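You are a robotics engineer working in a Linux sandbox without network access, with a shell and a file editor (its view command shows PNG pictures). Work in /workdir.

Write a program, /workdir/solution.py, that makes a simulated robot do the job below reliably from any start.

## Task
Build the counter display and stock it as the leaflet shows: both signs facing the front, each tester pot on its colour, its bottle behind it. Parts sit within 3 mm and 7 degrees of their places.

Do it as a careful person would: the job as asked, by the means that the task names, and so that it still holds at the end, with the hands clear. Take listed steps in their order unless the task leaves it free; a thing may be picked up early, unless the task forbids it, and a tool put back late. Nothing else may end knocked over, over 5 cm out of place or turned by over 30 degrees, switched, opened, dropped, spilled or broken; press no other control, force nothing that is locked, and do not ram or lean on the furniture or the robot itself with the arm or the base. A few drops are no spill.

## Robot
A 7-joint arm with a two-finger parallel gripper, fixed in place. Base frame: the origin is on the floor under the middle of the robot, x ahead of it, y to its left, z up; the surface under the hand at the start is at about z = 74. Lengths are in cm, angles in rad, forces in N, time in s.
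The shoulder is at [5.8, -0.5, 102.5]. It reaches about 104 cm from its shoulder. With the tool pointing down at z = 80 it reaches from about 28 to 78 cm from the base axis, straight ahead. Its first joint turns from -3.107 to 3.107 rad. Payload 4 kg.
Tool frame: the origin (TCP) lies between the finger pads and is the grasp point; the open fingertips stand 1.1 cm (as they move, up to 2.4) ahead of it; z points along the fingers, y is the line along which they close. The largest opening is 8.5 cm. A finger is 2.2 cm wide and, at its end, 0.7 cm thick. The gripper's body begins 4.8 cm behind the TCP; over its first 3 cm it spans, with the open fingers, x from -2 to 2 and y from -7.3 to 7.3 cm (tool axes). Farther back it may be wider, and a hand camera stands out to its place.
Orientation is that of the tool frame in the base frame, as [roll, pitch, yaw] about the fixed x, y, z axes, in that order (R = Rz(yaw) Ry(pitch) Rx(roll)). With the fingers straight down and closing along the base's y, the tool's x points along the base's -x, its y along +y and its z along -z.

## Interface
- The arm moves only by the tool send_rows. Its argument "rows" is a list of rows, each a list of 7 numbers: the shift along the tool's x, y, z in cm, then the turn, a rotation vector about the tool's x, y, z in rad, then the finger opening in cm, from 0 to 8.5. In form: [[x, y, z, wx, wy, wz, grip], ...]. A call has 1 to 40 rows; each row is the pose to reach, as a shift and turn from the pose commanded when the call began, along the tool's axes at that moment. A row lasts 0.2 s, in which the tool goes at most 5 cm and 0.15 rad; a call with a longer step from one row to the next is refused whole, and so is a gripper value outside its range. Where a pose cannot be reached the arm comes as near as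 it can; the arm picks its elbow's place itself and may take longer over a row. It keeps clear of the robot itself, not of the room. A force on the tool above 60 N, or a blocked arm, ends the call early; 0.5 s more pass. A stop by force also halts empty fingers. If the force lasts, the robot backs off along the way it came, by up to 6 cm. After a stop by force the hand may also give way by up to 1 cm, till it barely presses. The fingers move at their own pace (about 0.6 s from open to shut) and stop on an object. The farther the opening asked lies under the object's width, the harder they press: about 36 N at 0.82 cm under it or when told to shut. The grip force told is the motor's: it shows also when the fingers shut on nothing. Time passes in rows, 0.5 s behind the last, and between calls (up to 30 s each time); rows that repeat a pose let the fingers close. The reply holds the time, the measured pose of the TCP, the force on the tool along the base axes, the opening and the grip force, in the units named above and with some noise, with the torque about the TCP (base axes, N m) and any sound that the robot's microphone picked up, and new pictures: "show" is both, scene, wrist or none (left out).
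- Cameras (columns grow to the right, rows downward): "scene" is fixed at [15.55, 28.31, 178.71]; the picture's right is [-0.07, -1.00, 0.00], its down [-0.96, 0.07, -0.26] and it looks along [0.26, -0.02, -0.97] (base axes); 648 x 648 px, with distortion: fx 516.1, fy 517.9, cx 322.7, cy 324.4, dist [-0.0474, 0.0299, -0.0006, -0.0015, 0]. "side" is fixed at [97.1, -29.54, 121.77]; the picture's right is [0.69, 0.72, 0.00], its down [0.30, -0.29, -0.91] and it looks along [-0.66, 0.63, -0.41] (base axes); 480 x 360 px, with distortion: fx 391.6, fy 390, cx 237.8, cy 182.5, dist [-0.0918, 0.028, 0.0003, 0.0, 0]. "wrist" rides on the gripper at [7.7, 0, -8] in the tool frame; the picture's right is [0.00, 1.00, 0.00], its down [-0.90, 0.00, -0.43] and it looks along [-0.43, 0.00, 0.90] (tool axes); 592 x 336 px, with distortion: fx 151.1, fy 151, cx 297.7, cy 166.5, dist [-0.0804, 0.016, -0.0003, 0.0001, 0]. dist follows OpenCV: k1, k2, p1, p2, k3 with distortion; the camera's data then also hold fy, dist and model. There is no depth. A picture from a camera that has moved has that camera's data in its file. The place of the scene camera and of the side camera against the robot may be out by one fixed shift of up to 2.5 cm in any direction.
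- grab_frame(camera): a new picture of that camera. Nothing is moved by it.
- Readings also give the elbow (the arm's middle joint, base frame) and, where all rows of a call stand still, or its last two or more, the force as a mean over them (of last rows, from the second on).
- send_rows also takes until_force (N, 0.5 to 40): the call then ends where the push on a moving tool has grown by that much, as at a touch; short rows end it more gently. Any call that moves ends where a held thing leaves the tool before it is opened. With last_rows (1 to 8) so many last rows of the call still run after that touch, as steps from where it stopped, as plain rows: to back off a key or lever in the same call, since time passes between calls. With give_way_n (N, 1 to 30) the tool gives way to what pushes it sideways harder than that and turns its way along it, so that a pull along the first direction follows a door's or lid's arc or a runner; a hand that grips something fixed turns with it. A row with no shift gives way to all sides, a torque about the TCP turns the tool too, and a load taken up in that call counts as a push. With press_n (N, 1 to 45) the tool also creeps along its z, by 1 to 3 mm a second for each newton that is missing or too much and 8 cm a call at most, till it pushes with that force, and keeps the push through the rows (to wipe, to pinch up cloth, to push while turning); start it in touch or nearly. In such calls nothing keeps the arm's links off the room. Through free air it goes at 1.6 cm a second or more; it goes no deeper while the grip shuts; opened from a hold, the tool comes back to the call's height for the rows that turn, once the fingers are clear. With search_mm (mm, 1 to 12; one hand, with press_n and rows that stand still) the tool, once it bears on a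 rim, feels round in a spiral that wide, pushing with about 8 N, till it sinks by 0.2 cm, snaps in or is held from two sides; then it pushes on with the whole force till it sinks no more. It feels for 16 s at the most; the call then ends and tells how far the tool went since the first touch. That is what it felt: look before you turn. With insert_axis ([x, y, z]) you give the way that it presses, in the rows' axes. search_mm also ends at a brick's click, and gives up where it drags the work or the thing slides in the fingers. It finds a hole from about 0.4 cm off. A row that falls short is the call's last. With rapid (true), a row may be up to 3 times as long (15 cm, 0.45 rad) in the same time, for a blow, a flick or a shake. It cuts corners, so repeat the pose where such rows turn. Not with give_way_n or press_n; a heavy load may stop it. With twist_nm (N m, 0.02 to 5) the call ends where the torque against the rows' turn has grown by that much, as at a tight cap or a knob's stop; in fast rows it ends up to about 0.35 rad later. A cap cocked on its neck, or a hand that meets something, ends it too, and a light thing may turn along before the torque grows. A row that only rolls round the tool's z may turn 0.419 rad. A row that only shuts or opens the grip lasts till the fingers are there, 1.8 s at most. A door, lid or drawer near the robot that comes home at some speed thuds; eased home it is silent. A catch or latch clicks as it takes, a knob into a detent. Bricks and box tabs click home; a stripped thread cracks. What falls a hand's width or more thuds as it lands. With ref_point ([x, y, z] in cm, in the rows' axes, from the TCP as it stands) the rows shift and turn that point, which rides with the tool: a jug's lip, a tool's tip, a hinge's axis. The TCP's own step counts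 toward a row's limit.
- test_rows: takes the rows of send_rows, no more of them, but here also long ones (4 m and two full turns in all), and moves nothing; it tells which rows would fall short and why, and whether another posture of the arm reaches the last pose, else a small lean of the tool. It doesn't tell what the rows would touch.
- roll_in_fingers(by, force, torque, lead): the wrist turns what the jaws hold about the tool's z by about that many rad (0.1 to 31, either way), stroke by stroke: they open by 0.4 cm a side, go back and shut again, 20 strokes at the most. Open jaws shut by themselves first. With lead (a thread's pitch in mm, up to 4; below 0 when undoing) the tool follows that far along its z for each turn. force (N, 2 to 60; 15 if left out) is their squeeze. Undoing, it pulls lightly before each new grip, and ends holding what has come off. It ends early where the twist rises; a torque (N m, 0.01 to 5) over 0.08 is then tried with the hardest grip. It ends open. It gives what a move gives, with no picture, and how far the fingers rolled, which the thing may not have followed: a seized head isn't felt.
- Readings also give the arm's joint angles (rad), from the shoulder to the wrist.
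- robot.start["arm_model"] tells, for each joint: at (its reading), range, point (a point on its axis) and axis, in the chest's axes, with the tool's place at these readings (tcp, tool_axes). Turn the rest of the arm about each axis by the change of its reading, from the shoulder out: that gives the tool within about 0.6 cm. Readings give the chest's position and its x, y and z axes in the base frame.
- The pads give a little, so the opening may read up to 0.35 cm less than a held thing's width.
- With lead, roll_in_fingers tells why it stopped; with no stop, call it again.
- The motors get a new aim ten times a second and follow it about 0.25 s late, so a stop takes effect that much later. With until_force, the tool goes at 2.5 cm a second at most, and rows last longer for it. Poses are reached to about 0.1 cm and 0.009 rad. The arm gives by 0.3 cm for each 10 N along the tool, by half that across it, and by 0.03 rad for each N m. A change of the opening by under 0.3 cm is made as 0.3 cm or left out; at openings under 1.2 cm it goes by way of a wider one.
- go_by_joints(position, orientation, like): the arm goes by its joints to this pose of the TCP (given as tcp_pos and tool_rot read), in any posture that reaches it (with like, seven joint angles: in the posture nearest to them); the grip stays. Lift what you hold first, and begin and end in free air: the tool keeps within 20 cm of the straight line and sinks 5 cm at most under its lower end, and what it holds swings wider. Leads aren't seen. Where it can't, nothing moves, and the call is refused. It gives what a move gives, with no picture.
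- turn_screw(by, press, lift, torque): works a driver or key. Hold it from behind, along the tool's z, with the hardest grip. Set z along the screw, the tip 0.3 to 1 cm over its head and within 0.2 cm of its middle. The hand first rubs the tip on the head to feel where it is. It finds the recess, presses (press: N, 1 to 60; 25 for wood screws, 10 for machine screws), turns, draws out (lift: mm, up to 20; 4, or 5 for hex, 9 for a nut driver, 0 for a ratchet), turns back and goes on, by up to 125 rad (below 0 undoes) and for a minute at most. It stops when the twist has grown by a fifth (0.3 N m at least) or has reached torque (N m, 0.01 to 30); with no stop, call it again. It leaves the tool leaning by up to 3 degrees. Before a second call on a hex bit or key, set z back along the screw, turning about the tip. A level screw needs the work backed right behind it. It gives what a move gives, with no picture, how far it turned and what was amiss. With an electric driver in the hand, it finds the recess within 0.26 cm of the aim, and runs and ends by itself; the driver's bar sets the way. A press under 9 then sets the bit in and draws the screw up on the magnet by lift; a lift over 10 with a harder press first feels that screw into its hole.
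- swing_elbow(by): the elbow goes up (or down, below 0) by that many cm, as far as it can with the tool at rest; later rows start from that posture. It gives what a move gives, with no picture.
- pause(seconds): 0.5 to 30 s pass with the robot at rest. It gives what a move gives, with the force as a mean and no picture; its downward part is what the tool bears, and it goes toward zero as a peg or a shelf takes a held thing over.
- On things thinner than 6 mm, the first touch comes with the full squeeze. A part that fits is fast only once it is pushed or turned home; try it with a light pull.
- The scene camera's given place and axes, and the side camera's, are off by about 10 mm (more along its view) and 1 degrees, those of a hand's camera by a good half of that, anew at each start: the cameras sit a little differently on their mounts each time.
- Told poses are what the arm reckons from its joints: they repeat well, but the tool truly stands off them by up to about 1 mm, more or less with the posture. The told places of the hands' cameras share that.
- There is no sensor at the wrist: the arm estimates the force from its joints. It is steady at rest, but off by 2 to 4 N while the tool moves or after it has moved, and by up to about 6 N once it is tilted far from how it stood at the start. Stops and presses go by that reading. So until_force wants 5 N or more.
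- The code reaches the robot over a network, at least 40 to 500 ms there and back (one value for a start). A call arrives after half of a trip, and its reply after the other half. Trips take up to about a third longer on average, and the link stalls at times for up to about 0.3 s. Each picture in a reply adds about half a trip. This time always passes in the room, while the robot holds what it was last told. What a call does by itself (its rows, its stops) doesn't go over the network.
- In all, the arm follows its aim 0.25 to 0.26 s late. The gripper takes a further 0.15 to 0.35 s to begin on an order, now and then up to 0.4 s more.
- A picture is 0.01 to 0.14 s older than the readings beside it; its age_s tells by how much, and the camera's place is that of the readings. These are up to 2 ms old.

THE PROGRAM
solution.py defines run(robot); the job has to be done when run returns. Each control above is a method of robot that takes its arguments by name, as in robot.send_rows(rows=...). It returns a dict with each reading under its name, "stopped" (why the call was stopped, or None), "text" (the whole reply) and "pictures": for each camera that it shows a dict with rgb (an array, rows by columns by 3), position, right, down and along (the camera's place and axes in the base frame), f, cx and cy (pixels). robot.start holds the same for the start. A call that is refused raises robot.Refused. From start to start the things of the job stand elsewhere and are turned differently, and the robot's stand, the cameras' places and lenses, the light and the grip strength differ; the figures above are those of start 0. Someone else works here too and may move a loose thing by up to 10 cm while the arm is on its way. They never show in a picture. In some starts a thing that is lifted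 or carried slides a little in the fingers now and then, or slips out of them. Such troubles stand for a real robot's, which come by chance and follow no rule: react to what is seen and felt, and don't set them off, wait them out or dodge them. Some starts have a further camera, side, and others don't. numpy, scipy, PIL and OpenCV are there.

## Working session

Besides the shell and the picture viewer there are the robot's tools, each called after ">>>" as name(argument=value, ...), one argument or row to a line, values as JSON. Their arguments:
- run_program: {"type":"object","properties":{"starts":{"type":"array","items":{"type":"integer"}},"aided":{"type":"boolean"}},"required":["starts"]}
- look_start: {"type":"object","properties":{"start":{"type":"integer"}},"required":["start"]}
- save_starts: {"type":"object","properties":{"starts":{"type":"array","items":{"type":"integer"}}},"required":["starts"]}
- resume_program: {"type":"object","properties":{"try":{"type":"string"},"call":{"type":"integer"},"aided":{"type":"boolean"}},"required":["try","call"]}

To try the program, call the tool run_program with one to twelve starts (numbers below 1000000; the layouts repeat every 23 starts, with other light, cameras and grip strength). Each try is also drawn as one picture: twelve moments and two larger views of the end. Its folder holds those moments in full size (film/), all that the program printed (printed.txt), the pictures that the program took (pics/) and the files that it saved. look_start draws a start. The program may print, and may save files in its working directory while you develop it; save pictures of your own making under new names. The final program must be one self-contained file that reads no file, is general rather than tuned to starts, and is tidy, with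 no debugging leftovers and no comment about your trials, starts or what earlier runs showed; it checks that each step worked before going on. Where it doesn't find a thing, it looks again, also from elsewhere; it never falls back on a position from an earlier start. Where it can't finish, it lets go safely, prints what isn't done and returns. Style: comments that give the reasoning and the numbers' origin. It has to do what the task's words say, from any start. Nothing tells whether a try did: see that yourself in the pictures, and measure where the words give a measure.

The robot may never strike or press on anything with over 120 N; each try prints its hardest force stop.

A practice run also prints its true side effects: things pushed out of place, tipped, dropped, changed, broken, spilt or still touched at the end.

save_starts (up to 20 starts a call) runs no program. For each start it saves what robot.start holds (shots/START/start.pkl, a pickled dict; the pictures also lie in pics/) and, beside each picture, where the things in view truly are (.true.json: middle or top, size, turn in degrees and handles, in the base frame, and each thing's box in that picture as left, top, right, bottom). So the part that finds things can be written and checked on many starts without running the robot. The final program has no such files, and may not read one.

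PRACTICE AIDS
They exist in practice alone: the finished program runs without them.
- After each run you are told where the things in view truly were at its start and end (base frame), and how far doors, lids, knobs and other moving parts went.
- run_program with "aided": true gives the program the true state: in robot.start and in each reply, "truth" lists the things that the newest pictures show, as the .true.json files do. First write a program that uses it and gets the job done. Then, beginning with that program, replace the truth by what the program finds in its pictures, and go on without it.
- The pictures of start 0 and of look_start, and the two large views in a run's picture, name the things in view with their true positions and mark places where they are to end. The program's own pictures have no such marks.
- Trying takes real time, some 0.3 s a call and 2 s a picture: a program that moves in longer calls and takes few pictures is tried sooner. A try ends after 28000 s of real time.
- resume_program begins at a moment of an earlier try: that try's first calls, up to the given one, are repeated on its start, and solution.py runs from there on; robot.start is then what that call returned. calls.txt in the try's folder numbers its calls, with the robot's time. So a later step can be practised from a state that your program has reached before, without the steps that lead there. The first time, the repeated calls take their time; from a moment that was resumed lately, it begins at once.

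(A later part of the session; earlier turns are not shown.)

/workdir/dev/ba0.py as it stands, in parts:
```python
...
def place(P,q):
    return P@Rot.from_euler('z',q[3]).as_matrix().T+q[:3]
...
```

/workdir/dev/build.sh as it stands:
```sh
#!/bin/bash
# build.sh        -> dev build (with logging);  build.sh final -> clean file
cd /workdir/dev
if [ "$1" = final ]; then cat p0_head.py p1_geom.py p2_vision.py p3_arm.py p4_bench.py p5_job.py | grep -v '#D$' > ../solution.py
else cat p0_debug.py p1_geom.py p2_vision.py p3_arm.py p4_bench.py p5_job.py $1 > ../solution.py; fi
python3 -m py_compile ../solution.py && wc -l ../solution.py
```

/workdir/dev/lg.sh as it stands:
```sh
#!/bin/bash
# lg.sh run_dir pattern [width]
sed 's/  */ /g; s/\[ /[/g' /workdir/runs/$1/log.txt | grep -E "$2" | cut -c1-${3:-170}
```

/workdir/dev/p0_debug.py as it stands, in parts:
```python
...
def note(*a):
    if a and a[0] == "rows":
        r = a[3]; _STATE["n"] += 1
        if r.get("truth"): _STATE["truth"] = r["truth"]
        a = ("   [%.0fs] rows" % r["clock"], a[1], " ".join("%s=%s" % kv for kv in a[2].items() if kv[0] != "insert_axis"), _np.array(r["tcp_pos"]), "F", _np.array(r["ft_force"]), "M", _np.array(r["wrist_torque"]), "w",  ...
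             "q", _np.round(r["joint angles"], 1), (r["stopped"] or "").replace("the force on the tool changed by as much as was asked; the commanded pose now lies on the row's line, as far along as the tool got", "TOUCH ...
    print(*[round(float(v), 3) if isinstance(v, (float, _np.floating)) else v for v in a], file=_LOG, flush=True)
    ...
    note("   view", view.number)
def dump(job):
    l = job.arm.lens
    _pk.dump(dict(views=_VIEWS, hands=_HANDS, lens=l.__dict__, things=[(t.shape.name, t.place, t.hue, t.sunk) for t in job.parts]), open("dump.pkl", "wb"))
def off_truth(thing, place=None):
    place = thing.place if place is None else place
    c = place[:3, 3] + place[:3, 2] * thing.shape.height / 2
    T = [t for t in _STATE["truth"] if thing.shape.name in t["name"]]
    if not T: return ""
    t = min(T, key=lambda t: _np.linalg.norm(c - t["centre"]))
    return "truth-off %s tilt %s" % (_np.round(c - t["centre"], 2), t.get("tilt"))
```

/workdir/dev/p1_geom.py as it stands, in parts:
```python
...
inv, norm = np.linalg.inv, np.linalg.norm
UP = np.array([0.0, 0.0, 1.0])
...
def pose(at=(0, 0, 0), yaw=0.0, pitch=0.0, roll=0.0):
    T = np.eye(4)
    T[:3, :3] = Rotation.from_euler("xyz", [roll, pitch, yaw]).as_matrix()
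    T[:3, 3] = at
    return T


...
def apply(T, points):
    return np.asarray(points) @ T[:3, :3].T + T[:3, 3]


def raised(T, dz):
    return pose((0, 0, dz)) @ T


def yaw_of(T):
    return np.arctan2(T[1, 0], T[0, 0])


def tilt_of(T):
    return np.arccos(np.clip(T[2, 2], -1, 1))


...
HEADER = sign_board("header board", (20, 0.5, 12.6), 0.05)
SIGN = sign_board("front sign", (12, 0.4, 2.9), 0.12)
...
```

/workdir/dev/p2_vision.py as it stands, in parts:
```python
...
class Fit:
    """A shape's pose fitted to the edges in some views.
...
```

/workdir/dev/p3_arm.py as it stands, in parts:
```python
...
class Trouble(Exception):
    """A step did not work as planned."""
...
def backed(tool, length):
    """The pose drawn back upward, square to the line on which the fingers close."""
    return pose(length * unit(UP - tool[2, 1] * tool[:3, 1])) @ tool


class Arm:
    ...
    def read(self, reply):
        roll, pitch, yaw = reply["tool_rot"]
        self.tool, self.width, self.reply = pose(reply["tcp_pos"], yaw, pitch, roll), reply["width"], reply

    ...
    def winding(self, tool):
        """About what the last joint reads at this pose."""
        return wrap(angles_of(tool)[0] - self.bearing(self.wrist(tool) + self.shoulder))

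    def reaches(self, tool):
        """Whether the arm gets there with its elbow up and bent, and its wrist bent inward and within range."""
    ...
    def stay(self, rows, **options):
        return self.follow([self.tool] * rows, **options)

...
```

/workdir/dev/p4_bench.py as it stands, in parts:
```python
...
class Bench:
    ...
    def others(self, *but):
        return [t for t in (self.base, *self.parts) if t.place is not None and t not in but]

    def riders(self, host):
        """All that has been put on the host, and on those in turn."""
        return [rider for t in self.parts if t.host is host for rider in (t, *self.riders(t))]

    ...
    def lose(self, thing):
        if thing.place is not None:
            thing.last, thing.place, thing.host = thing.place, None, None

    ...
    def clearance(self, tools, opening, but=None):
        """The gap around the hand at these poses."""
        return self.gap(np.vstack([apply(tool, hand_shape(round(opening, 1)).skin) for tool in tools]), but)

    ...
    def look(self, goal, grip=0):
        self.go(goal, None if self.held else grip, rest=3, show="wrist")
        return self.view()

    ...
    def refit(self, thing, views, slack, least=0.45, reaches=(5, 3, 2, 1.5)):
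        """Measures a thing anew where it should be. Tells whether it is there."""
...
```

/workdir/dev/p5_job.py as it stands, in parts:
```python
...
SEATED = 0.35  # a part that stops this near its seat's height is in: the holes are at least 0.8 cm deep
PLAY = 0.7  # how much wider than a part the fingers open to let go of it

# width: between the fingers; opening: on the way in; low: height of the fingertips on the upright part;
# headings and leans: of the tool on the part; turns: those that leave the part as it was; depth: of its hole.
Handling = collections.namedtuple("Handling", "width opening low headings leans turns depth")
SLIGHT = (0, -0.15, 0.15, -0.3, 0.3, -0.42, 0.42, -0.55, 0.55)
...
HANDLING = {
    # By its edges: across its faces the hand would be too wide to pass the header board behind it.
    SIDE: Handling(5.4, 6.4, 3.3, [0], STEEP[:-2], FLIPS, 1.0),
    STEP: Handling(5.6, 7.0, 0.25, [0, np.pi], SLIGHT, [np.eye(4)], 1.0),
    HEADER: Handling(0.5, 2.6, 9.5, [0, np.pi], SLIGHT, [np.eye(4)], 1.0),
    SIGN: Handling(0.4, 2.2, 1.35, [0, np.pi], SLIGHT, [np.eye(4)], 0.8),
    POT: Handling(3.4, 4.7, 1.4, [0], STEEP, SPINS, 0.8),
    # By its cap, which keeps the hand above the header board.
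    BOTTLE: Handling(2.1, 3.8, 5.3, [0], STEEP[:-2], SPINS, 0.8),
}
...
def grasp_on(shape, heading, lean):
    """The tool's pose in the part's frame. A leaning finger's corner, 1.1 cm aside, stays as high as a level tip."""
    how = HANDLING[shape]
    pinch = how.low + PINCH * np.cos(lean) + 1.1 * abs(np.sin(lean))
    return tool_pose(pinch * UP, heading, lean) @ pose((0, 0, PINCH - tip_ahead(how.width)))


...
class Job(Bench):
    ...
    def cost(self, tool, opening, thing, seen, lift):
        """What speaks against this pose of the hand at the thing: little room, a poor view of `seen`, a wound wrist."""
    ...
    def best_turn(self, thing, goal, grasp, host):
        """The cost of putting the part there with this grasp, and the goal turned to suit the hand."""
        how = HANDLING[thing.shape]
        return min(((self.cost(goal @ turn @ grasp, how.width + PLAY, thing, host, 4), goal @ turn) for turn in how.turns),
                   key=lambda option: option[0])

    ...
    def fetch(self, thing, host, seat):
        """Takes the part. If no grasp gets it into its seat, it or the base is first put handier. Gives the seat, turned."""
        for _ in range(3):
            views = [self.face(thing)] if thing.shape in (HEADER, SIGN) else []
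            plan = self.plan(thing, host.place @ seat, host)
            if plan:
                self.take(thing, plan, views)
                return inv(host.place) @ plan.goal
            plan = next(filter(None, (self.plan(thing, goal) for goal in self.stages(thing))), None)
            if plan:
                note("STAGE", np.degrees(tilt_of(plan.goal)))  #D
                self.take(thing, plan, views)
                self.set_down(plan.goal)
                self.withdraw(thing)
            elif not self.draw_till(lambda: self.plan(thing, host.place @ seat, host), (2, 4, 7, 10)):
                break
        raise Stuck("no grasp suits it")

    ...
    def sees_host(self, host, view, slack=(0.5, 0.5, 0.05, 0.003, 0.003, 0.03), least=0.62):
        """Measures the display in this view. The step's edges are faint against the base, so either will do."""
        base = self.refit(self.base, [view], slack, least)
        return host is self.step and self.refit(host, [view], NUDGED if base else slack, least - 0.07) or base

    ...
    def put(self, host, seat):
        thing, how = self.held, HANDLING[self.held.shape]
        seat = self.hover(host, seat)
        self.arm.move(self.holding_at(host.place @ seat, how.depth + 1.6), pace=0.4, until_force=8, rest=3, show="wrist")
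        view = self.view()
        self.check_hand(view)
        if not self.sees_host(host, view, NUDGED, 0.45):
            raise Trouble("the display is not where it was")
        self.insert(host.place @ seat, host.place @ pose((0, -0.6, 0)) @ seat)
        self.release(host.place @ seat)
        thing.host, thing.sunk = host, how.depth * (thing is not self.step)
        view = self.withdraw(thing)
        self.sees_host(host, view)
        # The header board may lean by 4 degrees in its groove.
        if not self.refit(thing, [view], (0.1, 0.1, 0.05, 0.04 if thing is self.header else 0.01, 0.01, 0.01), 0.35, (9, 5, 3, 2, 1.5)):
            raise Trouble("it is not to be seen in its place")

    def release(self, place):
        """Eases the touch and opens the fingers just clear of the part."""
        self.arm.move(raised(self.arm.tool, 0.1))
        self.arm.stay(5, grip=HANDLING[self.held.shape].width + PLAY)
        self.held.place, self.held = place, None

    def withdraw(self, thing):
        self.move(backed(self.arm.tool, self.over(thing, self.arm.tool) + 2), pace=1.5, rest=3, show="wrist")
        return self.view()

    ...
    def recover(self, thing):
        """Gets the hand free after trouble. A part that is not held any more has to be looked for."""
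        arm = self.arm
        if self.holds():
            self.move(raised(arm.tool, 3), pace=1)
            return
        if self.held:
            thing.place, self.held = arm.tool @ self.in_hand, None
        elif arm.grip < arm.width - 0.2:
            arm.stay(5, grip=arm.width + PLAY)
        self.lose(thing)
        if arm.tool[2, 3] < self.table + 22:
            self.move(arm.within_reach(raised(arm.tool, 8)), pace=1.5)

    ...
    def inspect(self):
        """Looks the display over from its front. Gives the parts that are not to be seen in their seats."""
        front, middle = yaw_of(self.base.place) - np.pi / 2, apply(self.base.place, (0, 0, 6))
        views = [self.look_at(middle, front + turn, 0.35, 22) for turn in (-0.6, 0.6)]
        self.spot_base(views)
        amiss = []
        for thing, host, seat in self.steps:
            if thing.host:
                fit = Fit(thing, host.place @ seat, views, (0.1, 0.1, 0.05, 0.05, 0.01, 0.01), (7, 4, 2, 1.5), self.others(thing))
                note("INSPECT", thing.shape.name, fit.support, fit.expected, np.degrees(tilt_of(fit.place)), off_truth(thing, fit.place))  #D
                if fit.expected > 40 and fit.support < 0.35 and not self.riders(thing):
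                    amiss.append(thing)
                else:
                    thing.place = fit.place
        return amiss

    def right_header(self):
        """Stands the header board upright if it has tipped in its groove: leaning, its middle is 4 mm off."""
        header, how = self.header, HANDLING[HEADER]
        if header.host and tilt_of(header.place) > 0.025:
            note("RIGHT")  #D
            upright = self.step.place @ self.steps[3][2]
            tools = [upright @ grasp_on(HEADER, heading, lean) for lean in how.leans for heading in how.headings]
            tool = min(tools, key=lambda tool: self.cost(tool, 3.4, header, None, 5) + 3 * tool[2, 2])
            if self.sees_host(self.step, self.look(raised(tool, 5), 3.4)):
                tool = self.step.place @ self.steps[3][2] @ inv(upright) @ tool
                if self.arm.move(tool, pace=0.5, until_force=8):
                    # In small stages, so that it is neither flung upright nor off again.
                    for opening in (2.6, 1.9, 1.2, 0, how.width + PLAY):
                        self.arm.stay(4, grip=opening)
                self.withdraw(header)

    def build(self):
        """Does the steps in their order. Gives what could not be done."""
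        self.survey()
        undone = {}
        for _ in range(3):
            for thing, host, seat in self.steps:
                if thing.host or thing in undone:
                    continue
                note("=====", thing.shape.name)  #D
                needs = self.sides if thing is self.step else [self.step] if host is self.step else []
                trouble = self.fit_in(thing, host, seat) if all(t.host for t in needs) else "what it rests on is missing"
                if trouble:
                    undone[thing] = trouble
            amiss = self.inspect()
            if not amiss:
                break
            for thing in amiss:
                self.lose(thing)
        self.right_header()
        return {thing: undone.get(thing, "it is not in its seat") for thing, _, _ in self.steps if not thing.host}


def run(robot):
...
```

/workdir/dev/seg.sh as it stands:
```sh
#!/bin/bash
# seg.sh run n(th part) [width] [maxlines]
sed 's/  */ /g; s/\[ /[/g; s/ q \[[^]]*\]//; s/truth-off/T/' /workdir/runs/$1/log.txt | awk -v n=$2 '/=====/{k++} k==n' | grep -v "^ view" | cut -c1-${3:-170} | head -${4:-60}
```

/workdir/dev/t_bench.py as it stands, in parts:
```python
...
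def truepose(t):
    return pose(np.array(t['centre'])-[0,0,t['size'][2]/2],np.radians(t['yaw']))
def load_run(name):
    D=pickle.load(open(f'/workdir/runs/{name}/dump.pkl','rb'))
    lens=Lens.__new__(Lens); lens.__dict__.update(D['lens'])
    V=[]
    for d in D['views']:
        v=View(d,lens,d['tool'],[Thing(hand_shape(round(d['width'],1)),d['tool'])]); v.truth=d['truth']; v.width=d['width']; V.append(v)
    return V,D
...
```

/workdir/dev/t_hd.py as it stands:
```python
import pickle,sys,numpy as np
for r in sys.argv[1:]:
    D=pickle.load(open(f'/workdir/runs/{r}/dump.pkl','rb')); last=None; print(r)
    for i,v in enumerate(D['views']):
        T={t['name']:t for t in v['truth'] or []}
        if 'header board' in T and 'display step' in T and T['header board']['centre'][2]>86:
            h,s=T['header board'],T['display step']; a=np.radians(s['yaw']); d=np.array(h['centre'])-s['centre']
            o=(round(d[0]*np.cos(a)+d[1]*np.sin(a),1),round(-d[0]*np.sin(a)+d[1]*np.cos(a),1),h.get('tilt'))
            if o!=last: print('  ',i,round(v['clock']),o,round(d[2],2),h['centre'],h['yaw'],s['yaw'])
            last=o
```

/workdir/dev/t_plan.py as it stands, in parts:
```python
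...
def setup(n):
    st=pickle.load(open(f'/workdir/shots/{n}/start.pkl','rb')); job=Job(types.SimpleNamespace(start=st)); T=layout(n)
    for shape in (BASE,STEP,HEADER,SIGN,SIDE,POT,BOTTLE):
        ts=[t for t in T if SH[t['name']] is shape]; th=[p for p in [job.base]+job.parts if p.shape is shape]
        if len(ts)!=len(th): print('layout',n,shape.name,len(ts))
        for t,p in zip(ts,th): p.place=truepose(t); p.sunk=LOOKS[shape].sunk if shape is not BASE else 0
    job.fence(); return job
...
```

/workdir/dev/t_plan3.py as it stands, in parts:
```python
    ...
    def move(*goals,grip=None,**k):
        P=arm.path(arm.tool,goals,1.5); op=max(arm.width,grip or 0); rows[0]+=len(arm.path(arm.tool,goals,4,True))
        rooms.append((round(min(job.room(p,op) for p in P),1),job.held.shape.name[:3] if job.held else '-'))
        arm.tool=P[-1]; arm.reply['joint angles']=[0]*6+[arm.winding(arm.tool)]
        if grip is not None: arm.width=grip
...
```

```bash
cd /workdir/dev; export OMP_NUM_THREADS=1; cat > t_x.py <<'E'
from t_plan import *
V,D=load_run('013_start5')
job=setup(5); job.arm.lens=V[0].lens
for t,(n,p,h,s) in zip(job.parts,D['things']): t.place,t.hue,t.sunk=p,h,s
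T=[t for t in V[-2].truth if 'base' in t['name']][0]; job.base.place=truepose(T); job.table=job.base.place[2,3]; 
for th,host,seat in job.steps[:-1]: th.host=host
s=job.sign; how=HANDLING[SIGN]; goal=job.base.place@job.steps[-1][2]
print(s.place[:3,3],np.degrees(yaw_of(s.place)),goal[:3,3],np.degrees(yaw_of(goal)))
arm=job.arm
for lean in how.leans:
  for h in how.headings:
    g=grasp_on(SIGN,h,lean); out=[]
    for P,op in((s.place,how.opening),(goal,how.width+PLAY)):
        tool=P@g; out.append((round(arm.winding(tool),2),arm.reaches(tool),arm.reaches(backed(tool,4)),np.round([job.clearance([backed(tool,L)],op,s) for L in (0,1.5,4,8)],2)))
    print(lean,round(h),*out[0],'|',*out[1])
E
python3 t_x.py
```

```text
[31.481 61.89  74.557] 45.02798846690554 [54.476 41.932 75.   ] 136.0
0 0 -0.39 True True [1.92 3.   3.   3.  ] | 1.66 True True [-0.03  0.39  2.37  3.  ]
0 3 2.75 True True [1.92 3.   3.   3.  ] | -1.48 True True [-0.03  0.39  2.37  3.  ]
-0.15 0 -0.42 True True [1.92 3.   3.   3.  ] | 1.73 True True [-0.04  0.44  2.41  3.  ]
-0.15 3 2.78 False False [1.92 3.   3.   3.  ] | -1.56 True True [-0.03  0.45  2.43  3.  ]
0.15 0 -0.37 False False [1.92 3.   3.   3.  ] | 1.58 True True [-0.03  0.45  2.43  3.  ]
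0.15 3 2.72 True True [1.92 3.   3.   3.  ] | -1.41 True True [-0.04  0.44  2.41  3.  ]
-0.3 0 -0.46 True True [1.92 3.   3.   3.  ] | 1.8 True True [-0.01  0.47  2.4   3.  ]
-0.3 3 2.8 False False [1.92 3.   3.   3.  ] | -1.63 True True [-0.02  0.48  2.41  3.  ]
0.3 0 -0.34 False False [1.09 1.32 1.76 2.5 ] | 1.51 True True [-0.02  0.48  2.41  3.  ]
0.3 3 2.68 True True [1.92 3.   3.   3.  ] | -1.34 True True [-0.01  0.47  2.4   3.  ]
-0.42 0 -0.49 True True [1.92 3.   3.   3.  ] | 1.86 True True [-0.01  0.48  2.23  3.  ]
-0.42 3 2.81 False False [1.92 3.   3.   3.  ] | -1.69 True True [-0.02  0.49  2.27  3.  ]
0.42 0 -0.33 False False [0.73 0.73 0.72 0.82] | 1.45 True True [-0.02  0.49  2.27  3.  ]
0.42 3 2.66 True True [1.92 3.   3.   3.  ] | -1.29 True True [-0.01  0.48  2.23  3.  ]
-0.55 0 -0.52 True True [1.91 3.   3.   3.  ] | 1.91 True True [-0.01  0.49  2.18  3.  ]
-0.55 3 2.83 False False [1.22 1.24 1.55 2.57] | -1.75 True True [-0.02  0.49  2.25  3.  ]
0.55 0 -0.31 False False [0.74 0.73 0.73 0.71] | 1.39 True True [-0.02  0.49  2.25  3.  ]
0.55 3 2.62 True True [1.91 3.   3.   3.  ] | -1.23 True True [-0.01  0.49  2.18  3.  ]
```

```bash
cd /workdir; cat > solution.py <<'E'
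import numpy as np
def run(robot):
    S=dict(y=0,z=0)
    a=np.radians(-146.6); Y=np.array([-np.sin(a),np.cos(a)])
    def st():
        T=robot.grab_frame(camera="scene")["truth"]; h=[t for t in T if t['name']=='header board']
        if not h: return '?'
        return "%+.1f/%d"%((np.array(h[0]['centre'][:2])-[42.2,38.3])@Y,h[0]['tilt'])
    def mv(y,z,g,n=4,**k):
        dy,dz=y-S['y'],z-S['z']; S.update(y=y,z=z)
        m=max(1,int(max(abs(dy)/0.15,abs(dz)/1.0)))
        return robot.send_rows(rows=[[0,dy*(i+1)/m,dz*(i+1)/m,0,0,0,g] for i in range(m)]+[[0,dy,dz,0,0,0,g]]*n,**k)
    print(robot.start['tcp_pos'],robot.start['width'],st())
    def tip(s):
        mv(0,0,3.4); mv(s*1.0,0,3.4); mv(s*1.0,0,1.2); mv(s*1.0,0,3.4); mv(0,0,3.4)
    for name,seq in (('A',(2.6,1.9,1.3,0.85)),('B',(2.6,1.9,1.2,0,0.85)),('C',(0.85,)),('D',(2.6,1.9,1.2,0,1.2))):
        for s in (1,-1):
            tip(s); o=[st()]
            for g in seq: r=mv(0,0,g)
            o+=[r['width'],st()]; robot.pause(seconds=3); o.append(st())
            mv(0,-4,seq[-1]); o.append(st()); robot.pause(seconds=10); o.append(st()); robot.pause(seconds=30); o.append(st())
            mv(0,-4,3.4); print(name,s,*o)
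E
```

```text
(no output)
```

>>> resume_program(
  try="013_start13",
  call=197,
  aided=true,
)

```text
start 13: the program ran to its end; ended at 1298 s after 159 calls; force stops 0; side effects: none; picture: runs/014_start13/film.png
truly, at the start (base frame, cm): display base middle [38.9, 43.3, 74.9], turned -147.0 degrees; display side middle [12.7, 64.3, 77.8], turned -45.0 degrees; display side middle [7.4, 59.0, 77.8], turned -45.0 degrees; display step middle [21.6, 61.2, 75.1], turned 45.0 degrees; header board middle [11.8, 70.9, 80.9], turned 45.0 degrees; front sign middle [20.9, 72.5, 76.0], turned 45.0 degrees; tester pot middle [52.0, 21.2, 76.0], turned -43.0 degrees; tester bottle middle [66.3, 24.8, 78.0], turned -43.0 degrees; tester pot middle [64.7, 34.8, 76.0], turned -43.0 degrees; tester bottle middle [53.6, 11.2, 78.0], turned -43.0 degrees; tester pot middle [47.7, 16.7, 76.0], turned -43.0 degrees; tester bottle middle [71.1, 31.0, 78.0], turned 2.0 degrees; tester pot middle [56.2, 25.8, 76.0], turned -43.0 degrees; tester bottle middle [57.8, 15.8, 78.0], turned -43.0 degrees; tester pot middle [60.3, 31.2, 76.0], turned 132.0 degrees; tester bottle middle [62.0, 20.3, 78.0], turned -43.0 degrees
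truly, at the end (base frame, cm): display base middle [38.8, 43.3, 74.9], turned -146.0 degrees; display side middle [51.9, 46.8, 78.0], turned -147.0 degrees; display side middle [30.5, 32.7, 78.0], turned -146.0 degrees; display step middle [41.2, 39.8, 81.0], turned -146.0 degrees; header board middle [42.2, 38.3, 87.0], turned -147.0 degrees; front sign middle [35.4, 48.6, 76.4], turned -147.0 degrees; tester pot middle [45.4, 50.7, 76.6], turned 36.0 degrees; tester bottle middle [48.7, 45.8, 84.5], turned 35.0 degrees; tester pot middle [41.4, 48.2, 76.6], turned -131.0 degrees; tester bottle middle [44.8, 43.2, 84.5], turned -175.0 degrees; tester pot middle [37.3, 45.5, 76.6], turned 159.0 degrees; tester bottle middle [40.8, 40.6, 84.5], turned -24.0 degrees; tester pot middle [33.3, 42.8, 76.6], turned 82.0 degrees; tester bottle middle [36.7, 37.9, 84.5], turned 55.0 degrees; tester pot middle [29.4, 40.2, 76.6], turned -24.0 degrees; tester bottle middle [32.7, 35.3, 84.5], turned 68.0 degrees
[42.23, 38.33, 92.68] 3.4 +0.4/4
A 1 +0.4/4 0.8 -0.1/1 +0.0/1 -0.4/4 -0.4/4 -0.4/4
A -1 -0.4/4 0.8 +0.0/0 +0.0/0 +0.0/0 +0.0/0 +0.0/0
B 1 +0.4/4 0.8 +0.0/0 +0.0/0 +0.0/0 +0.0/0 +0.0/0
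B -1 -0.4/4 0.8 -0.1/0 +0.0/0 +0.0/0 +0.0/0 +0.0/0
C 1 +0.4/4 0.8 -0.1/1 +0.0/1 +0.0/0 +0.0/0 +0.0/0
C -1 -0.4/4 0.84 +0.0/0 +0.0/0 +0.0/0 +0.0/0 +0.0/0
D 1 +0.4/4 1.2 -0.2/2 -0.2/2 +0.0/0 +0.0/0 +0.0/0
D -1 -0.4/4 1.2 +0.0/0 +0.0/0 +0.0/0 +0.0/0 +0.0/0
```

```bash
cd /workdir/dev; python3 - <<'E'
import re
s=open('p5_job.py').read()
def rep(a,b,n=1):
    global s
    assert s.count(a)==n,(a,s.count(a)); s=s.replace(a,b)
rep('PLAY = 0.7  # how much wider than a part the fingers open to let go of it\n','')
rep('''# width: between the fingers; opening: on the way in; low: height of the fingertips on the upright part;
# headings and leans: of the tool on the part; turns: those that leave the part as it was; depth: of its hole.
Handling = collections.namedtuple("Handling", "width opening low headings leans turns depth")''',
'''# width: between the fingers; opening: on the way in; loose: on the way out; low: height of the fingertips on
# the upright part; headings, leans: of the tool on the part; turns: those that leave it as it was; depth: of its hole.
Handling = collections.namedtuple("Handling", "width opening loose low headings leans turns depth")''')
rep('Handling(5.4, 6.4, 3.3','Handling(5.4, 6.4, 6.1, 3.3')
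rep('Handling(5.6, 7.0, 0.25','Handling(5.6, 7.0, 6.3, 0.25')
rep('''    HEADER: Handling(0.5, 2.6, 9.5''','''    # It tips once it leans by 2.3 degrees (0.25 cm of foot under 6.3 cm); barely open fingers allow it only 1.
    HEADER: Handling(0.5, 2.6, 0.85, 9.5''')
rep('''    SIGN: Handling(0.4, 2.2, 1.35''','''    # The finger behind it has only 2 mm to spare to the middle pot.
    SIGN: Handling(0.4, 2.2, 0.85, 1.35''')
rep('Handling(3.4, 4.7, 1.4','Handling(3.4, 4.7, 4.1, 1.4')
rep('Handling(2.1, 3.8, 5.3','Handling(2.1, 3.8, 2.8, 5.3')
rep('goal @ turn @ grasp, how.width + PLAY,','goal @ turn @ grasp, how.loose,')
rep('grip=HANDLING[self.held.shape].width + PLAY)','grip=HANDLING[self.held.shape].loose)')
rep('arm.stay(5, grip=arm.width + PLAY)','arm.stay(5, grip=arm.width + 0.7)')
rep('''        view = self.withdraw(thing)
        self.sees_host(host, view)
        # The header board may lean by 4 degrees in its groove.
        if not self.refit(thing, [view], (0.1, 0.1, 0.05, 0.04 if thing is self.header else 0.01, 0.01, 0.01), 0.35, (9, 5, 3, 2, 1.5)):
            raise Trouble("it is not to be seen in its place")
''','''        view = self.withdraw(thing)
        self.sees_host(host, view)
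        if self.seen_in_seat(thing, host.place @ seat, [view]).support < 0.35:
            raise Trouble("it is not to be seen in its place")

    def seen_in_seat(self, thing, place, views):
        """How well the views show the part in its seat. Only the tall header board's lean there is worth keeping."""
        slack = (0.1, 0.1, 0.05, 0.05 if thing is self.header else 0.01, 0.01, 0.01)
        fit = Fit(thing, place, views, slack, (9, 5, 3, 2, 1.5), self.others(thing))
        note("SEAT", thing.shape.name, fit.support, fit.expected, np.degrees(tilt_of(fit.place)), off_truth(thing, fit.place))  #D
        if thing is self.header:
            thing.place = fit.place
        return fit
''')
rep('''                fit = Fit(thing, host.place @ seat, views, (0.1, 0.1, 0.05, 0.05, 0.01, 0.01), (7, 4, 2, 1.5), self.others(thing))
                note("INSPECT", thing.shape.name, fit.support, fit.expected, np.degrees(tilt_of(fit.place)), off_truth(thing, fit.place))  #D
                if fit.expected > 40 and fit.support < 0.35 and not self.riders(thing):
                    amiss.append(thing)
                else:
                    thing.place = fit.place
''','''                fit = self.seen_in_seat(thing, host.place @ seat, views)
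                if fit.expected > 40 and fit.support < 0.35 and not self.riders(thing):
                    amiss.append(thing)
''')
a=s.index('    def right_header(self):'); b=s.index('    def build(self):')
s=s[:a]+'''    def right_header(self):
        """Stands the header board upright, which tips by 4 degrees in its groove; its middle is then 4 mm off."""
        header, how, seat = self.header, HANDLING[HEADER], self.steps[3][2]
        note("RIGHT")  #D
        grasps = [seat @ grasp_on(HEADER, heading, lean) for lean in how.leans for heading in how.headings]
        grasp = min(grasps, key=lambda grasp: self.cost(self.step.place @ grasp, 3.4, header, None, 5) + 3 * grasp[2, 2])
        seen = self.sees_host(self.step, self.look(raised(self.step.place @ grasp, 5), 3.4))
        if seen and self.arm.move(self.step.place @ grasp, pace=0.5, until_force=8):
            # In small stages, so that it is not flung over to the other side.
            for opening in (2.6, 1.9, 1.2, 0, how.loose):
                self.arm.stay(4, grip=opening)
        self.move(backed(self.arm.tool, 5), pace=1, rest=3)

'''+s[b:]
rep('''        for _ in range(3):
            for thing, host, seat in self.steps:
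                if thing.host or thing in undone:''','''        for _ in range(6):
            for thing, host, seat in self.steps:
                if thing.host or thing in undone:''')
rep('''            amiss = self.inspect()
            if not amiss:
                break
            for thing in amiss:
                self.lose(thing)
        self.right_header()
''','''            amiss = self.inspect()
            for thing in amiss:
                self.lose(thing)
            if amiss:
                continue
            if not self.header.host or tilt_of(self.header.place) < 0.035:
                break
            self.right_header()
''')
open('p5_job.py','w').write(s)
d=open('p0_debug.py').read()
d=d.replace('''def dump(job):
''','''def verdict(job):
    T = job.robot.grab_frame(camera="scene").get("truth") or []
    T += [t for v in _VIEWS[-3:] for t in v["truth"] or [] if "side" in t["name"] or "sign" in t["name"] or "pot" in t["name"]]
    B = [t for t in T if "base" in t["name"]]
    if not B: return
    base = pose(_np.array(B[0]["centre"]) - [0, 0, 0.9], yaw_of(job.base.place)); out = []
    for thing, host, seat in job.steps:
        c = apply((base @ job.steps[2][2] if host is job.step else base) @ seat, thing.shape.half[2] * UP)
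        C = [t for t in T if thing.shape.name in t["name"]]
        if not C: out.append(thing.shape.name + "?"); continue
        t = min(C, key=lambda t: norm(c - t["centre"])); d = norm(c - t["centre"])
        if d > 0.25 or t["tilt"] > 5: out.append("%s %.2f/%d" % (thing.shape.name, d, t["tilt"]))
    note("VERDICT", out or "ok"); print("VERDICT", out or "ok")
def dump(job):
    verdict(job)
''')
open('p0_debug.py','w').write(d)
E
sed -i 's/how.width+PLAY/how.loose/' t_plan3.py; grep -n PLAY p*.py; ./build.sh
```

```text
1571 ../solution.py
```

>>> run_program(
  starts=[7,14,16,17,18,19],
  aided=true,
)

```text
start 7: the program ran to its end; ended at 821 s after 208 calls; force stops 0; side effects: none; picture: runs/015_start7/film.png
truly, at the start (base frame, cm): display base middle [46.4, 27.9, 74.9], turned 136.0 degrees; display side middle [20.2, 50.2, 77.8], turned -44.0 degrees; display side middle [14.9, 44.8, 77.8], turned -44.0 degrees; display step middle [29.0, 47.1, 75.1], turned 46.0 degrees; header board middle [19.2, 56.7, 80.9], turned 46.0 degrees; front sign middle [28.2, 58.4, 76.0], turned 46.0 degrees; tester pot middle [58.4, 7.8, 76.0], turned -47.0 degrees; tester bottle middle [73.0, 10.5, 78.0], turned -47.0 degrees; tester pot middle [72.0, 20.5, 76.0], turned -47.0 degrees; tester bottle middle [59.4, -2.3, 78.0], turned -47.0 degrees; tester pot middle [53.9, 3.5, 76.0], turned -47.0 degrees; tester bottle middle [77.5, 14.7, 78.0], turned -47.0 degrees; tester pot middle [63.0, 12.0, 76.0], turned -47.0 degrees; tester bottle middle [63.9, 1.9, 78.0], turned -47.0 degrees; tester pot middle [67.5, 16.3, 76.0], turned -47.0 degrees; tester bottle middle [68.5, 6.2, 78.0], turned -47.0 degrees
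truly, at the end (base frame, cm): display base middle [46.4, 27.7, 74.9], turned 137.0 degrees; display side middle [52.8, 15.8, 78.0], turned 137.0 degrees; display side middle [34.2, 33.4, 78.0], turned 137.0 degrees; display step middle [43.5, 24.6, 81.0], turned 136.0 degrees; header board middle [42.2, 23.3, 87.0], turned 137.0 degrees; front sign middle [50.8, 32.3, 76.4], turned 136.0 degrees; tester pot middle [55.2, 23.0, 76.6], turned -15.0 degrees; tester bottle middle [51.1, 18.6, 84.5], turned 107.0 degrees; tester pot middle [51.6, 26.4, 76.6], turned 162.0 degrees; tester bottle middle [47.6, 21.9, 84.5], turned -16.0 degrees; tester pot middle [48.1, 29.6, 76.6], turned 169.0 degrees; tester bottle middle [44.1, 25.2, 84.5], turned 122.0 degrees; tester pot middle [44.7, 33.0, 76.6], turned -12.0 degrees; tester bottle middle [40.7, 28.6, 84.5], turned -56.0 degrees; tester pot middle [41.2, 36.3, 76.6], turned 94.0 degrees; tester bottle middle [37.1, 31.9, 84.5], turned -89.0 degrees
VERDICT ok

start 14: the program ran to its end; ended at 748 s after 215 calls; force stops 0; side effects: none; picture: runs/015_start14/film.png
truly, at the start (base frame, cm): display base middle [52.2, 34.7, 74.9], turned 152.0 degrees; display side middle [26.9, 57.3, 77.8], turned -45.0 degrees; display side middle [21.6, 52.0, 77.8], turned -45.0 degrees; display step middle [35.7, 54.1, 75.1], turned 45.0 degrees; header board middle [26.0, 63.8, 80.9], turned 45.0 degrees; front sign middle [35.0, 65.4, 76.0], turned 45.0 degrees; tester pot middle [66.0, 15.4, 76.0], turned -45.0 degrees; tester bottle middle [80.4, 18.6, 78.0], turned -45.0 degrees; tester pot middle [79.1, 28.6, 76.0], turned -45.0 degrees; tester bottle middle [67.3, 5.4, 78.0], turned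 -45.0 degrees; tester pot middle [61.6, 9.5, 76.0], turned -134.0 degrees; tester bottle middle [84.8, 22.9, 78.0], turned -45.0 degrees; tester pot middle [71.4, 19.6, 76.0], turned 161.0 degrees; tester bottle middle [71.6, 9.8, 78.0], turned -45.0 degrees; tester pot middle [74.7, 24.2, 76.0], turned -45.0 degrees; tester bottle middle [76.0, 14.2, 78.0], turned -45.0 degrees
truly, at the end (base frame, cm): display base middle [52.2, 34.7, 74.9], turned 152.0 degrees; display side middle [61.4, 24.8, 78.0], turned 152.0 degrees; display side middle [38.8, 37.0, 78.0], turned 152.0 degrees; display step middle [50.1, 30.9, 81.0], turned 152.0 degrees; header board middle [49.2, 29.3, 87.0], turned 152.0 degrees; front sign middle [54.9, 40.3, 76.8], turned 152.0 degrees; tester pot middle [61.9, 32.4, 76.6], turned 169.0 degrees; tester bottle middle [59.0, 27.1, 84.5], turned 123.0 degrees; tester pot middle [57.7, 34.6, 76.6], turned 166.0 degrees; tester bottle middle [54.8, 29.4, 84.5], turned -43.0 degrees; tester pot middle [53.4, 36.9, 76.6], turned 7.0 degrees; tester bottle middle [50.6, 31.7, 84.5], turned -149.0 degrees; tester pot middle [49.2, 39.3, 76.6], turned 18.0 degrees; tester bottle middle [46.3, 33.9, 84.5], turned -58.0 degrees; tester pot middle [45.0, 41.6, 76.6], turned -68.0 degrees; tester bottle middle [42.0, 36.1, 84.5], turned 123.0 degrees
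VERDICT ['front sign 0.47/4']

start 16: the program ran to its end; ended at 606 s after 188 calls; force stops 0; side effects: none; picture: runs/015_start16/film.png
truly, at the start (base frame, cm): display base middle [52.8, 33.9, 74.9], turned 14.0 degrees; display side middle [26.9, 56.5, 77.8], turned -40.0 degrees; display side middle [22.0, 50.8, 77.8], turned -40.0 degrees; display step middle [35.9, 54.1, 75.1], turned 50.0 degrees; header board middle [25.4, 63.0, 80.9], turned 50.0 degrees; front sign middle [34.3, 65.3, 76.0], turned 50.0 degrees; tester pot middle [66.3, 15.2, 76.0], turned -47.0 degrees; tester bottle middle [80.9, 17.8, 78.0], turned -47.0 degrees; tester pot middle [80.0, 27.8, 76.0], turned -47.0 degrees; tester bottle middle [67.2, 5.1, 78.0], turned -47.0 degrees; tester pot middle [61.8, 11.0, 76.0], turned -47.0 degrees; tester bottle middle [85.4, 22.0, 78.0], turned -47.0 degrees; tester pot middle [70.9, 18.3, 76.0], turned -139.0 degrees; tester bottle middle [71.8, 9.3, 78.0], turned -47.0 degrees; tester pot middle [75.5, 23.6, 76.0], turned -47.0 degrees; tester bottle middle [76.3, 13.6, 78.0], turned -47.0 degrees
truly, at the end (base frame, cm): display base middle [52.8, 33.9, 74.9], turned 14.0 degrees; display side middle [64.2, 41.3, 78.0], turned -166.0 degrees; display side middle [39.4, 34.9, 78.0], turned -165.0 degrees; display step middle [51.8, 38.1, 81.0], turned 15.0 degrees; header board middle [51.4, 39.8, 87.0], turned 15.0 degrees; front sign middle [54.4, 27.7, 76.4], turned 14.0 degrees; tester pot middle [44.2, 29.0, 76.6], turned -151.0 degrees; tester bottle middle [42.8, 34.8, 84.5], turned -1.0 degrees; tester pot middle [48.9, 30.3, 76.6], turned 43.0 degrees; tester bottle middle [47.4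, 36.0, 84.5], turned -141.0 degrees; tester pot middle [53.6, 31.4, 76.6], turned -88.0 degrees; tester bottle middle [52.1, 37.3, 84.5], turned 3.0 degrees; tester pot middle [58.1, 32.7, 76.6], turned -64.0 degrees; tester bottle middle [56.7, 38.4, 84.5], turned -1.0 degrees; tester pot middle [62.8, 33.7, 76.6], turned -76.0 degrees; tester bottle middle [61.3, 39.7, 84.5], turned 103.0 degrees
VERDICT ['front sign 0.11/6']

start 17: the program ran to its end; ended at 914 s after 237 calls; force stops 0; side effects: none; picture: runs/015_start17/film.png
truly, at the start (base frame, cm): display base middle [45.6, 35.4, 74.9], turned -162.0 degrees; display side middle [19.8, 57.3, 77.8], turned -45.0 degrees; display side middle [14.5, 52.0, 77.8], turned -45.0 degrees; display step middle [28.6, 54.1, 75.1], turned 45.0 degrees; header board middle [18.9, 63.8, 80.9], turned 45.0 degrees; front sign middle [27.9, 65.4, 76.0], turned 45.0 degrees; tester pot middle [58.6, 16.2, 76.0], turned -46.0 degrees; tester bottle middle [73.1, 18.9, 78.0], turned -46.0 degrees; tester pot middle [72.1, 29.0, 76.0], turned -46.0 degrees; tester bottle middle [59.6, 6.1, 78.0], turned -46.0 degrees; tester pot middle [54.1, 11.9, 76.0], turned -46.0 degrees; tester bottle middle [77.6, 23.2, 78.0], turned -46.0 degrees; tester pot middle [63.1, 20.5, 76.0], turned -46.0 degrees; tester bottle middle [64.1, 10.4, 78.0], turned -46.0 degrees; tester pot middle [68.5, 22.9, 76.0], turned 157.0 degrees; tester bottle middle [68.6, 14.7, 78.0], turned -46.0 degrees
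truly, at the end (base frame, cm): display base middle [45.6, 35.4, 74.9], turned -162.0 degrees; display side middle [59.1, 35.2, 78.0], turned 18.0 degrees; display side middle [34.7, 27.4, 78.0], turned -162.0 degrees; display step middle [46.9, 31.3, 81.0], turned -162.0 degrees; header board middle [47.4, 29.6, 87.0], turned -162.0 degrees; front sign middle [43.6, 41.5, 76.4], turned -162.0 degrees; tester pot middle [53.9, 40.8, 76.6], turned 31.0 degrees; tester bottle middle [55.8, 35.1, 84.5], turned 149.0 degrees; tester pot middle [49.4, 39.4, 76.6], turned -148.0 degrees; tester bottle middle [51.2, 33.7, 84.5], turned 30.0 degrees; tester pot middle [44.7, 37.8, 76.6], turned 121.0 degrees; tester bottle middle [46.7, 32.2, 84.5], turned 166.0 degrees; tester pot middle [40.1, 36.5, 76.6], turned 66.0 degrees; tester bottle middle [42.1, 30.8, 84.5], turned -12.0 degrees; tester pot middle [35.6, 35.0, 76.6], turned 59.0 degrees; tester bottle middle [37.5, 29.2, 84.5], turned 32.0 degrees
VERDICT ok

start 18: the program ran to its end; ended at 617 s after 182 calls; force stops 0; side effects: none; picture: runs/015_start18/film.png
truly, at the start (base frame, cm): display base middle [51.9, 28.5, 74.9], turned 37.0 degrees; display side middle [26.5, 50.0, 77.8], turned -45.0 degrees; display side middle [21.1, 44.8, 77.8], turned -45.0 degrees; display step middle [35.3, 46.8, 75.1], turned 45.0 degrees; header board middle [25.6, 56.6, 80.9], turned 45.0 degrees; front sign middle [34.7, 58.1, 76.0], turned 45.0 degrees; tester pot middle [65.7, 7.8, 76.0], turned -55.0 degrees; tester bottle middle [80.0, 12.5, 78.0], turned -45.0 degrees; tester pot middle [78.6, 22.6, 76.0], turned -45.0 degrees; tester bottle middle [67.0, -0.7, 78.0], turned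 -45.0 degrees; tester pot middle [61.3, 4.9, 76.0], turned -45.0 degrees; tester bottle middle [84.4, 17.0, 78.0], turned -45.0 degrees; tester pot middle [70.0, 13.7, 76.0], turned -45.0 degrees; tester bottle middle [71.3, 3.7, 78.0], turned -45.0 degrees; tester pot middle [74.3, 18.2, 76.0], turned -45.0 degrees; tester bottle middle [75.7, 8.1, 78.0], turned -45.0 degrees
truly, at the end (base frame, cm): display base middle [51.9, 28.5, 74.9], turned 37.0 degrees; display side middle [39.1, 24.3, 78.0], turned 37.0 degrees; display side middle [59.6, 39.5, 78.0], turned -144.0 degrees; display step middle [49.4, 31.9, 81.0], turned 36.0 degrees; header board middle [48.3, 33.4, 87.0], turned 36.0 degrees; front sign middle [55.7, 23.4, 76.4], turned 37.0 degrees; tester pot middle [45.8, 20.7, 76.6], turned -135.0 degrees; tester bottle middle [42.2, 25.5, 84.5], turned 25.0 degrees; tester pot middle [49.5, 23.5, 76.6], turned 70.0 degrees; tester bottle middle [46.1, 28.3, 84.5], turned -129.0 degrees; tester pot middle [53.5, 26.4, 76.6], turned -135.0 degrees; tester bottle middle [50.0, 31.2, 84.5], turned 22.0 degrees; tester pot middle [57.4, 29.3, 76.6], turned 69.0 degrees; tester bottle middle [53.8, 34.0, 84.5], turned -122.0 degrees; tester pot middle [61.1, 32.1, 76.6], turned 70.0 degrees; tester bottle middle [57.6, 36.9, 84.5], turned 25.0 degrees
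VERDICT ok

start 19: the program ran to its end; ended at 663 s after 207 calls; force stops 0; side effects: none; picture: runs/015_start19/film.png
truly, at the start (base frame, cm): display base middle [51.1, 32.7, 74.9], turned 41.0 degrees; display side middle [26.9, 50.2, 77.8], turned -45.0 degrees; display side middle [21.6, 44.9, 77.8], turned -45.0 degrees; display step middle [35.7, 47.0, 75.1], turned 45.0 degrees; header board middle [26.0, 56.8, 80.9], turned 45.0 degrees; front sign middle [35.0, 58.3, 76.0], turned 45.0 degrees; tester pot middle [65.1, 8.9, 76.0], turned -45.0 degrees; tester bottle middle [79.5, 12.0, 78.0], turned -45.0 degrees; tester pot middle [78.2, 22.1, 76.0], turned -45.0 degrees; tester bottle middle [66.3, -1.1, 78.0], turned -45.0 degrees; tester pot middle [58.9, 5.3, 76.0], turned -58.0 degrees; tester bottle middle [83.9, 16.4, 78.0], turned -45.0 degrees; tester pot middle [69.4, 13.3, 76.0], turned -45.0 degrees; tester bottle middle [70.7, 3.3, 78.0], turned -45.0 degrees; tester pot middle [73.8, 17.7, 76.0], turned -45.0 degrees; tester bottle middle [75.1, 7.6, 78.0], turned -45.0 degrees
truly, at the end (base frame, cm): display base middle [51.1, 32.7, 74.9], turned 41.0 degrees; display side middle [38.7, 27.5, 78.0], turned 41.0 degrees; display side middle [58.0, 44.4, 78.0], turned -139.0 degrees; display step middle [48.4, 36.0, 81.0], turned 41.0 degrees; header board middle [47.5, 37.1, 87.0], turned 41.0 degrees; front sign middle [55.3, 27.9, 76.4], turned 41.0 degrees; tester pot middle [45.6, 24.4, 76.6], turned -110.0 degrees; tester bottle middle [41.7, 29.0, 84.5], turned 28.0 degrees; tester pot middle [49.2, 27.7, 76.6], turned 73.0 degrees; tester bottle middle [45.3, 32.1, 84.5], turned -108.0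 degrees; tester pot middle [52.9, 30.8, 76.6], turned -135.0 degrees; tester bottle middle [48.9, 35.4, 84.5], turned 116.0 degrees; tester pot middle [56.6, 33.9, 76.6], turned 75.0 degrees; tester bottle middle [52.6, 38.5, 84.5], turned -121.0 degrees; tester pot middle [60.1, 37.0, 76.6], turned 90.0 degrees; tester bottle middle [56.2, 41.6, 84.5], turned 30.0 degrees
VERDICT ['header board 0.46/4']
```

```bash
cd /workdir/dev; ./seg.sh 015_start14 15 190 45 | grep -v "^ go"; echo; sed 's/  */ /g; s/\[ /[/g; s/ q \[[^]]*\]//; s/truth-off/T/' ../runs/015_start19/log.txt | grep -E "SEAT header|RIGHT"; python3 t_hd.py 015_start19 | sed 's/np.float64//g'
```

```text
===== front sign
 [673s] rows 30 [36.91 63.4 86. ] F [0. -0.6 -0.6] M [-0.01 0.06 0. ] w 0.0 ff 20.4 
fit front sign sup 0.883 82 d [0.006 0.056 0.008 0.008 -0. -0.009] T [-0.02 0.03 0.02] tilt 0
print 0.155
plan front sign 2.057 lean 0.0 wind -0.373 1.951
 [678s] rows 19 [35.09 65.34 84.54] F [-0.3 0.9 1. ] M [-0.1 -0.06 0. ] w 2.2 ff 0.1 
fit front sign sup 0.995 78 d [-0.064 -0.045 -0.001 -0.015 0. 0.008] T [-0.05 -0.03 0.02] tilt 0
 [679s] rows 4 [34.95 65.39 80.89] F [0. -1.3 3. ] M [0.07 0.02 -0.2 ] w 2.2 ff 0.1 
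 [682s] rows 9 until_force=8 [35.01 65.31 78.42] F [0.9 0.3 1.7] M [0.01 0.19 -0.09] w 2.2 ff 0.0 
fit front sign sup 0.947 77 d [0.103 -0.017 0.011 0.007 0. -0.002] T [0.04 0.02 0.03] tilt 0
fit front sign sup 0.916 238 d [-0.025 0.015 0.011 0.001 0.001 0. ] T [0.01 0.02 0.04] tilt 0
 [684s] rows 6 [35.01 65.32 78.43] F [0.8 0.3 1.9] M [0. 0.18 -0.09] w 0.41 ff 29.1 
closed 0.41 29.1
 [686s] rows 6 [35.04 65.28 80.94] F [0.4 0.5 -0.3] M [-0.06 0.09 -0.18] w 0.41 ff 29.5 
 [690s] rows 20 [55.18 40.23 83.09] F [-1.4 -1.4 1.4] M [0.14 -0.17 -0.08] w 0.41 ff 29.1 
HAND front sign 0.597 0.904 64 foot [0.241 -0.099 -0.381] r -0.061 T [0.01 -0.03 0. ] tilt 0 w 0.41
fit base sup 0.656 17 d [0.051 0.02 -0. 0. 0. -0.001] T [-0.08 -0.01 -0.01] tilt 0
 [693s] rows 8 until_force=8 [55.22 40.19 81.2 ] F [-0.1 -1.1 1.4] M [0.11 -0.05 -0.04] w 0.41 ff 29.0 
HAND front sign 0.675 0.91 51 foot [0.263 -0.108 -1.195] r -0.073 T [0.05 -0.01 0.02] tilt 3 w 0.41
fit base sup 0.56 17 d [-0.003 -0.005 0.002 -0. 0. -0.001] T [-0.07 -0. -0.01] tilt 0
 [697s] rows 26 until_force=6 [55.17 40.19 79.13] F [-0.1 -1.7 1.2] M [0.29 0.01 -0.11] w 0.41 ff 29.0 stopped in row 19: TOUCH 
DOWN 0.312
 [699s] rows 5 [55.18 40.15 79.27] F [-0.4 -2. 0.4] M [0.26 -0.11 -0.09] w 0.41 ff 29.1 
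 [701s] rows 5 [55.17 40.15 79.27] F [-0.3 -2.1 0.5] M [0.27 -0.09 -0.09] w 0.8 ff 0.0 
 [703s] rows 8 [55.15 40.18 82.38] F [-0.8 -2.8 -0.1] M [0.41 -0.03 -0.13] w 0.8 ff 0.1 
fit base sup 0.678 17 d [-0.059 -0.012 0.001 -0. 0. 0.003] T [-0.02 -0.02 -0.01] tilt 0
SEAT front sign 0.92 78 0.06 T [0.26 -0.1 -0.36] tilt 4
 [709s] rows 26 [55.4 36.3 93.81] F [1.8 0.8 1.9] M [-0.08 0.09 -0.12] w 0.0 ff 26.9 
 [712s] rows 15 [51.79 38.27 93.9 ] F [1.2 -1.2 1.2] M [0.29 0.16 -0.17] w 0.0 ff 25.8 
base? 0.92 132 T [-0.04 -0.04 -0.01] tilt 0
SEAT side 0.318 26 0.101 T [0.02 -0.01 0.06] tilt 0
SEAT side 0.498 26 0.065 T [0.07 -0.04 0.03] tilt 0
SEAT step 0.733 200 0.098 T [0.05 -0.03 0.04] tilt 0
SEAT header board 0.824 114 2.921 T [-0. -0.08 -0.05] tilt 4
SEAT bottle 0.823 143 0.31 T [0.03 0.03 -0.03] tilt 0
SEAT bottle 0.924 93 0.303 T [0.03 0.02 -0.02] tilt 0
SEAT bottle 0.919 61 0.177 T [-0.03 -0. -0.02] tilt 0
SEAT bottle 0.904 87 0.26 T [0.05 0.06 -0.03] tilt 0
SEAT bottle 0.862 118 0.096 T [0.09 -0.03 -0.03] tilt 0
SEAT pot 0.743 113 0.09 T [-0.01 -0.01 -0.02] tilt 0

SEAT header board 0.952 56 0.206 T [-0.06 0.04 -0.06] tilt 0
SEAT header board 0.691 125 4.129 T [-0.01 0.1 -0.08] tilt 0
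RIGHT
SEAT header board 0.596 130 0.343 T [0. -0.03 -0.12] tilt 4
015_start19
   28 205 ((-0.1), (1.8), 0) 10.5 [47.2, 37.3, 91.5] 42.0 41.0
   29 207 ((0.0), (1.8), 0) 8.7 [47.2, 37.4, 89.7] 41.0 41.0
   35 264 ((-0.1), (1.8), 0) 6.0 [47.2, 37.3, 87.0] 41.0 41.0
   45 337 ((0.0), (1.8), 0) 6.0 [47.2, 37.3, 87.0] 41.0 41.0
   90 654 ((0.0), (1.4), 4) 6.0 [47.5, 37.1, 87.0] 41.0 41.0
```

```bash
cd /workdir/dev; for s in 7 14 16 17 18 19; do echo "--- $s"; ./lg.sh 015_start$s "TROUBLE|FELT|SEARCHED|RIGHT|SETTLE|STAGE|DRAW|HOST|SEAT header" 130; done
```

```text
--- 7
SEAT header board 0.779 58 0.167 truth-off [0.06 0.02 0. ] tilt 0
TROUBLE pot it is not where it was [71.85 20.12 84.44] truth-off [4.48 4.26 6.92] tilt 0
FELT 0.306 0.761
SEARCHED -0.437 [0.159 0.24 ]
TROUBLE front sign it did not go in [50.68 32.33 78.62] truth-off [0.1 0. 0.77] tilt 1
SEAT header board 0.731 116 0.053 truth-off [-0.02 -0.06 -0.05] tilt 0
--- 14
TROUBLE step stopped in row 6: the held thing left the tool; the commanded pose is [36.41 53.03 84.33] truth-off [0.71 -0.97 8.53]
SEAT header board 0.437 107 0.206 truth-off [-0.19 -0.24 0.01] tilt 4
SEAT header board 0.824 114 2.921 truth-off [-0. -0.08 -0.05] tilt 4
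RIGHT
SEAT header board 0.76 116 1.346 truth-off [-0.04 -0.22 -0.05] tilt 0
--- 16
SEAT header board 0.91 55 0.532 truth-off [-0.03 0.04 -0.03] tilt 0
TROUBLE front sign the display is not where it was [54.28 27.68 81.3 ] truth-off [-0.05 0.02 1.06] tilt 1
SEAT header board 0.773 129 0.589 truth-off [-0.07 0.18 -0.11] tilt 0
--- 17
FELT 0.573 0.001
SEAT header board 0.875 61 0.117 truth-off [0.02 -0.01 -0.03] tilt 0
FELT 1.297 0.702
SEARCHED 0.573 [0.059 0.102]
TROUBLE bottle it did not go in [55.57 35.47 90.62] truth-off [-0.14 -0.08 1.91] tilt 5
FELT 0.418 0.778
SEARCHED 0.689 [0.073 -0.027]
TROUBLE bottle it did not go in [55.78 35.4 89.87] truth-off [0.03 -0.29 1.84] tilt 0
SETTLE
SEAT header board 0.89 114 3.902 truth-off [0.04 -0.1 -0.02] tilt 4
RIGHT
SEAT header board 0.913 120 0.163 truth-off [0.14 -0.12 -0.03] tilt 0
--- 18
SEAT header board 0.872 55 0.372 truth-off [0.02 -0.01 0.01] tilt 0
SEAT header board 0.745 163 0.583 truth-off [-0. 0.15 -0.01] tilt 0
--- 19
FELT 0 -0.021
FELT 0.438 0.021
FELT 0.073 -0.03
SEAT header board 0.952 56 0.206 truth-off [-0.06 0.04 -0.06] tilt 0
SEAT header board 0.691 125 4.129 truth-off [-0.01 0.1 -0.08] tilt 0
RIGHT
SEAT header board 0.596 130 0.343 truth-off [0. -0.03 -0.12] tilt 4
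```

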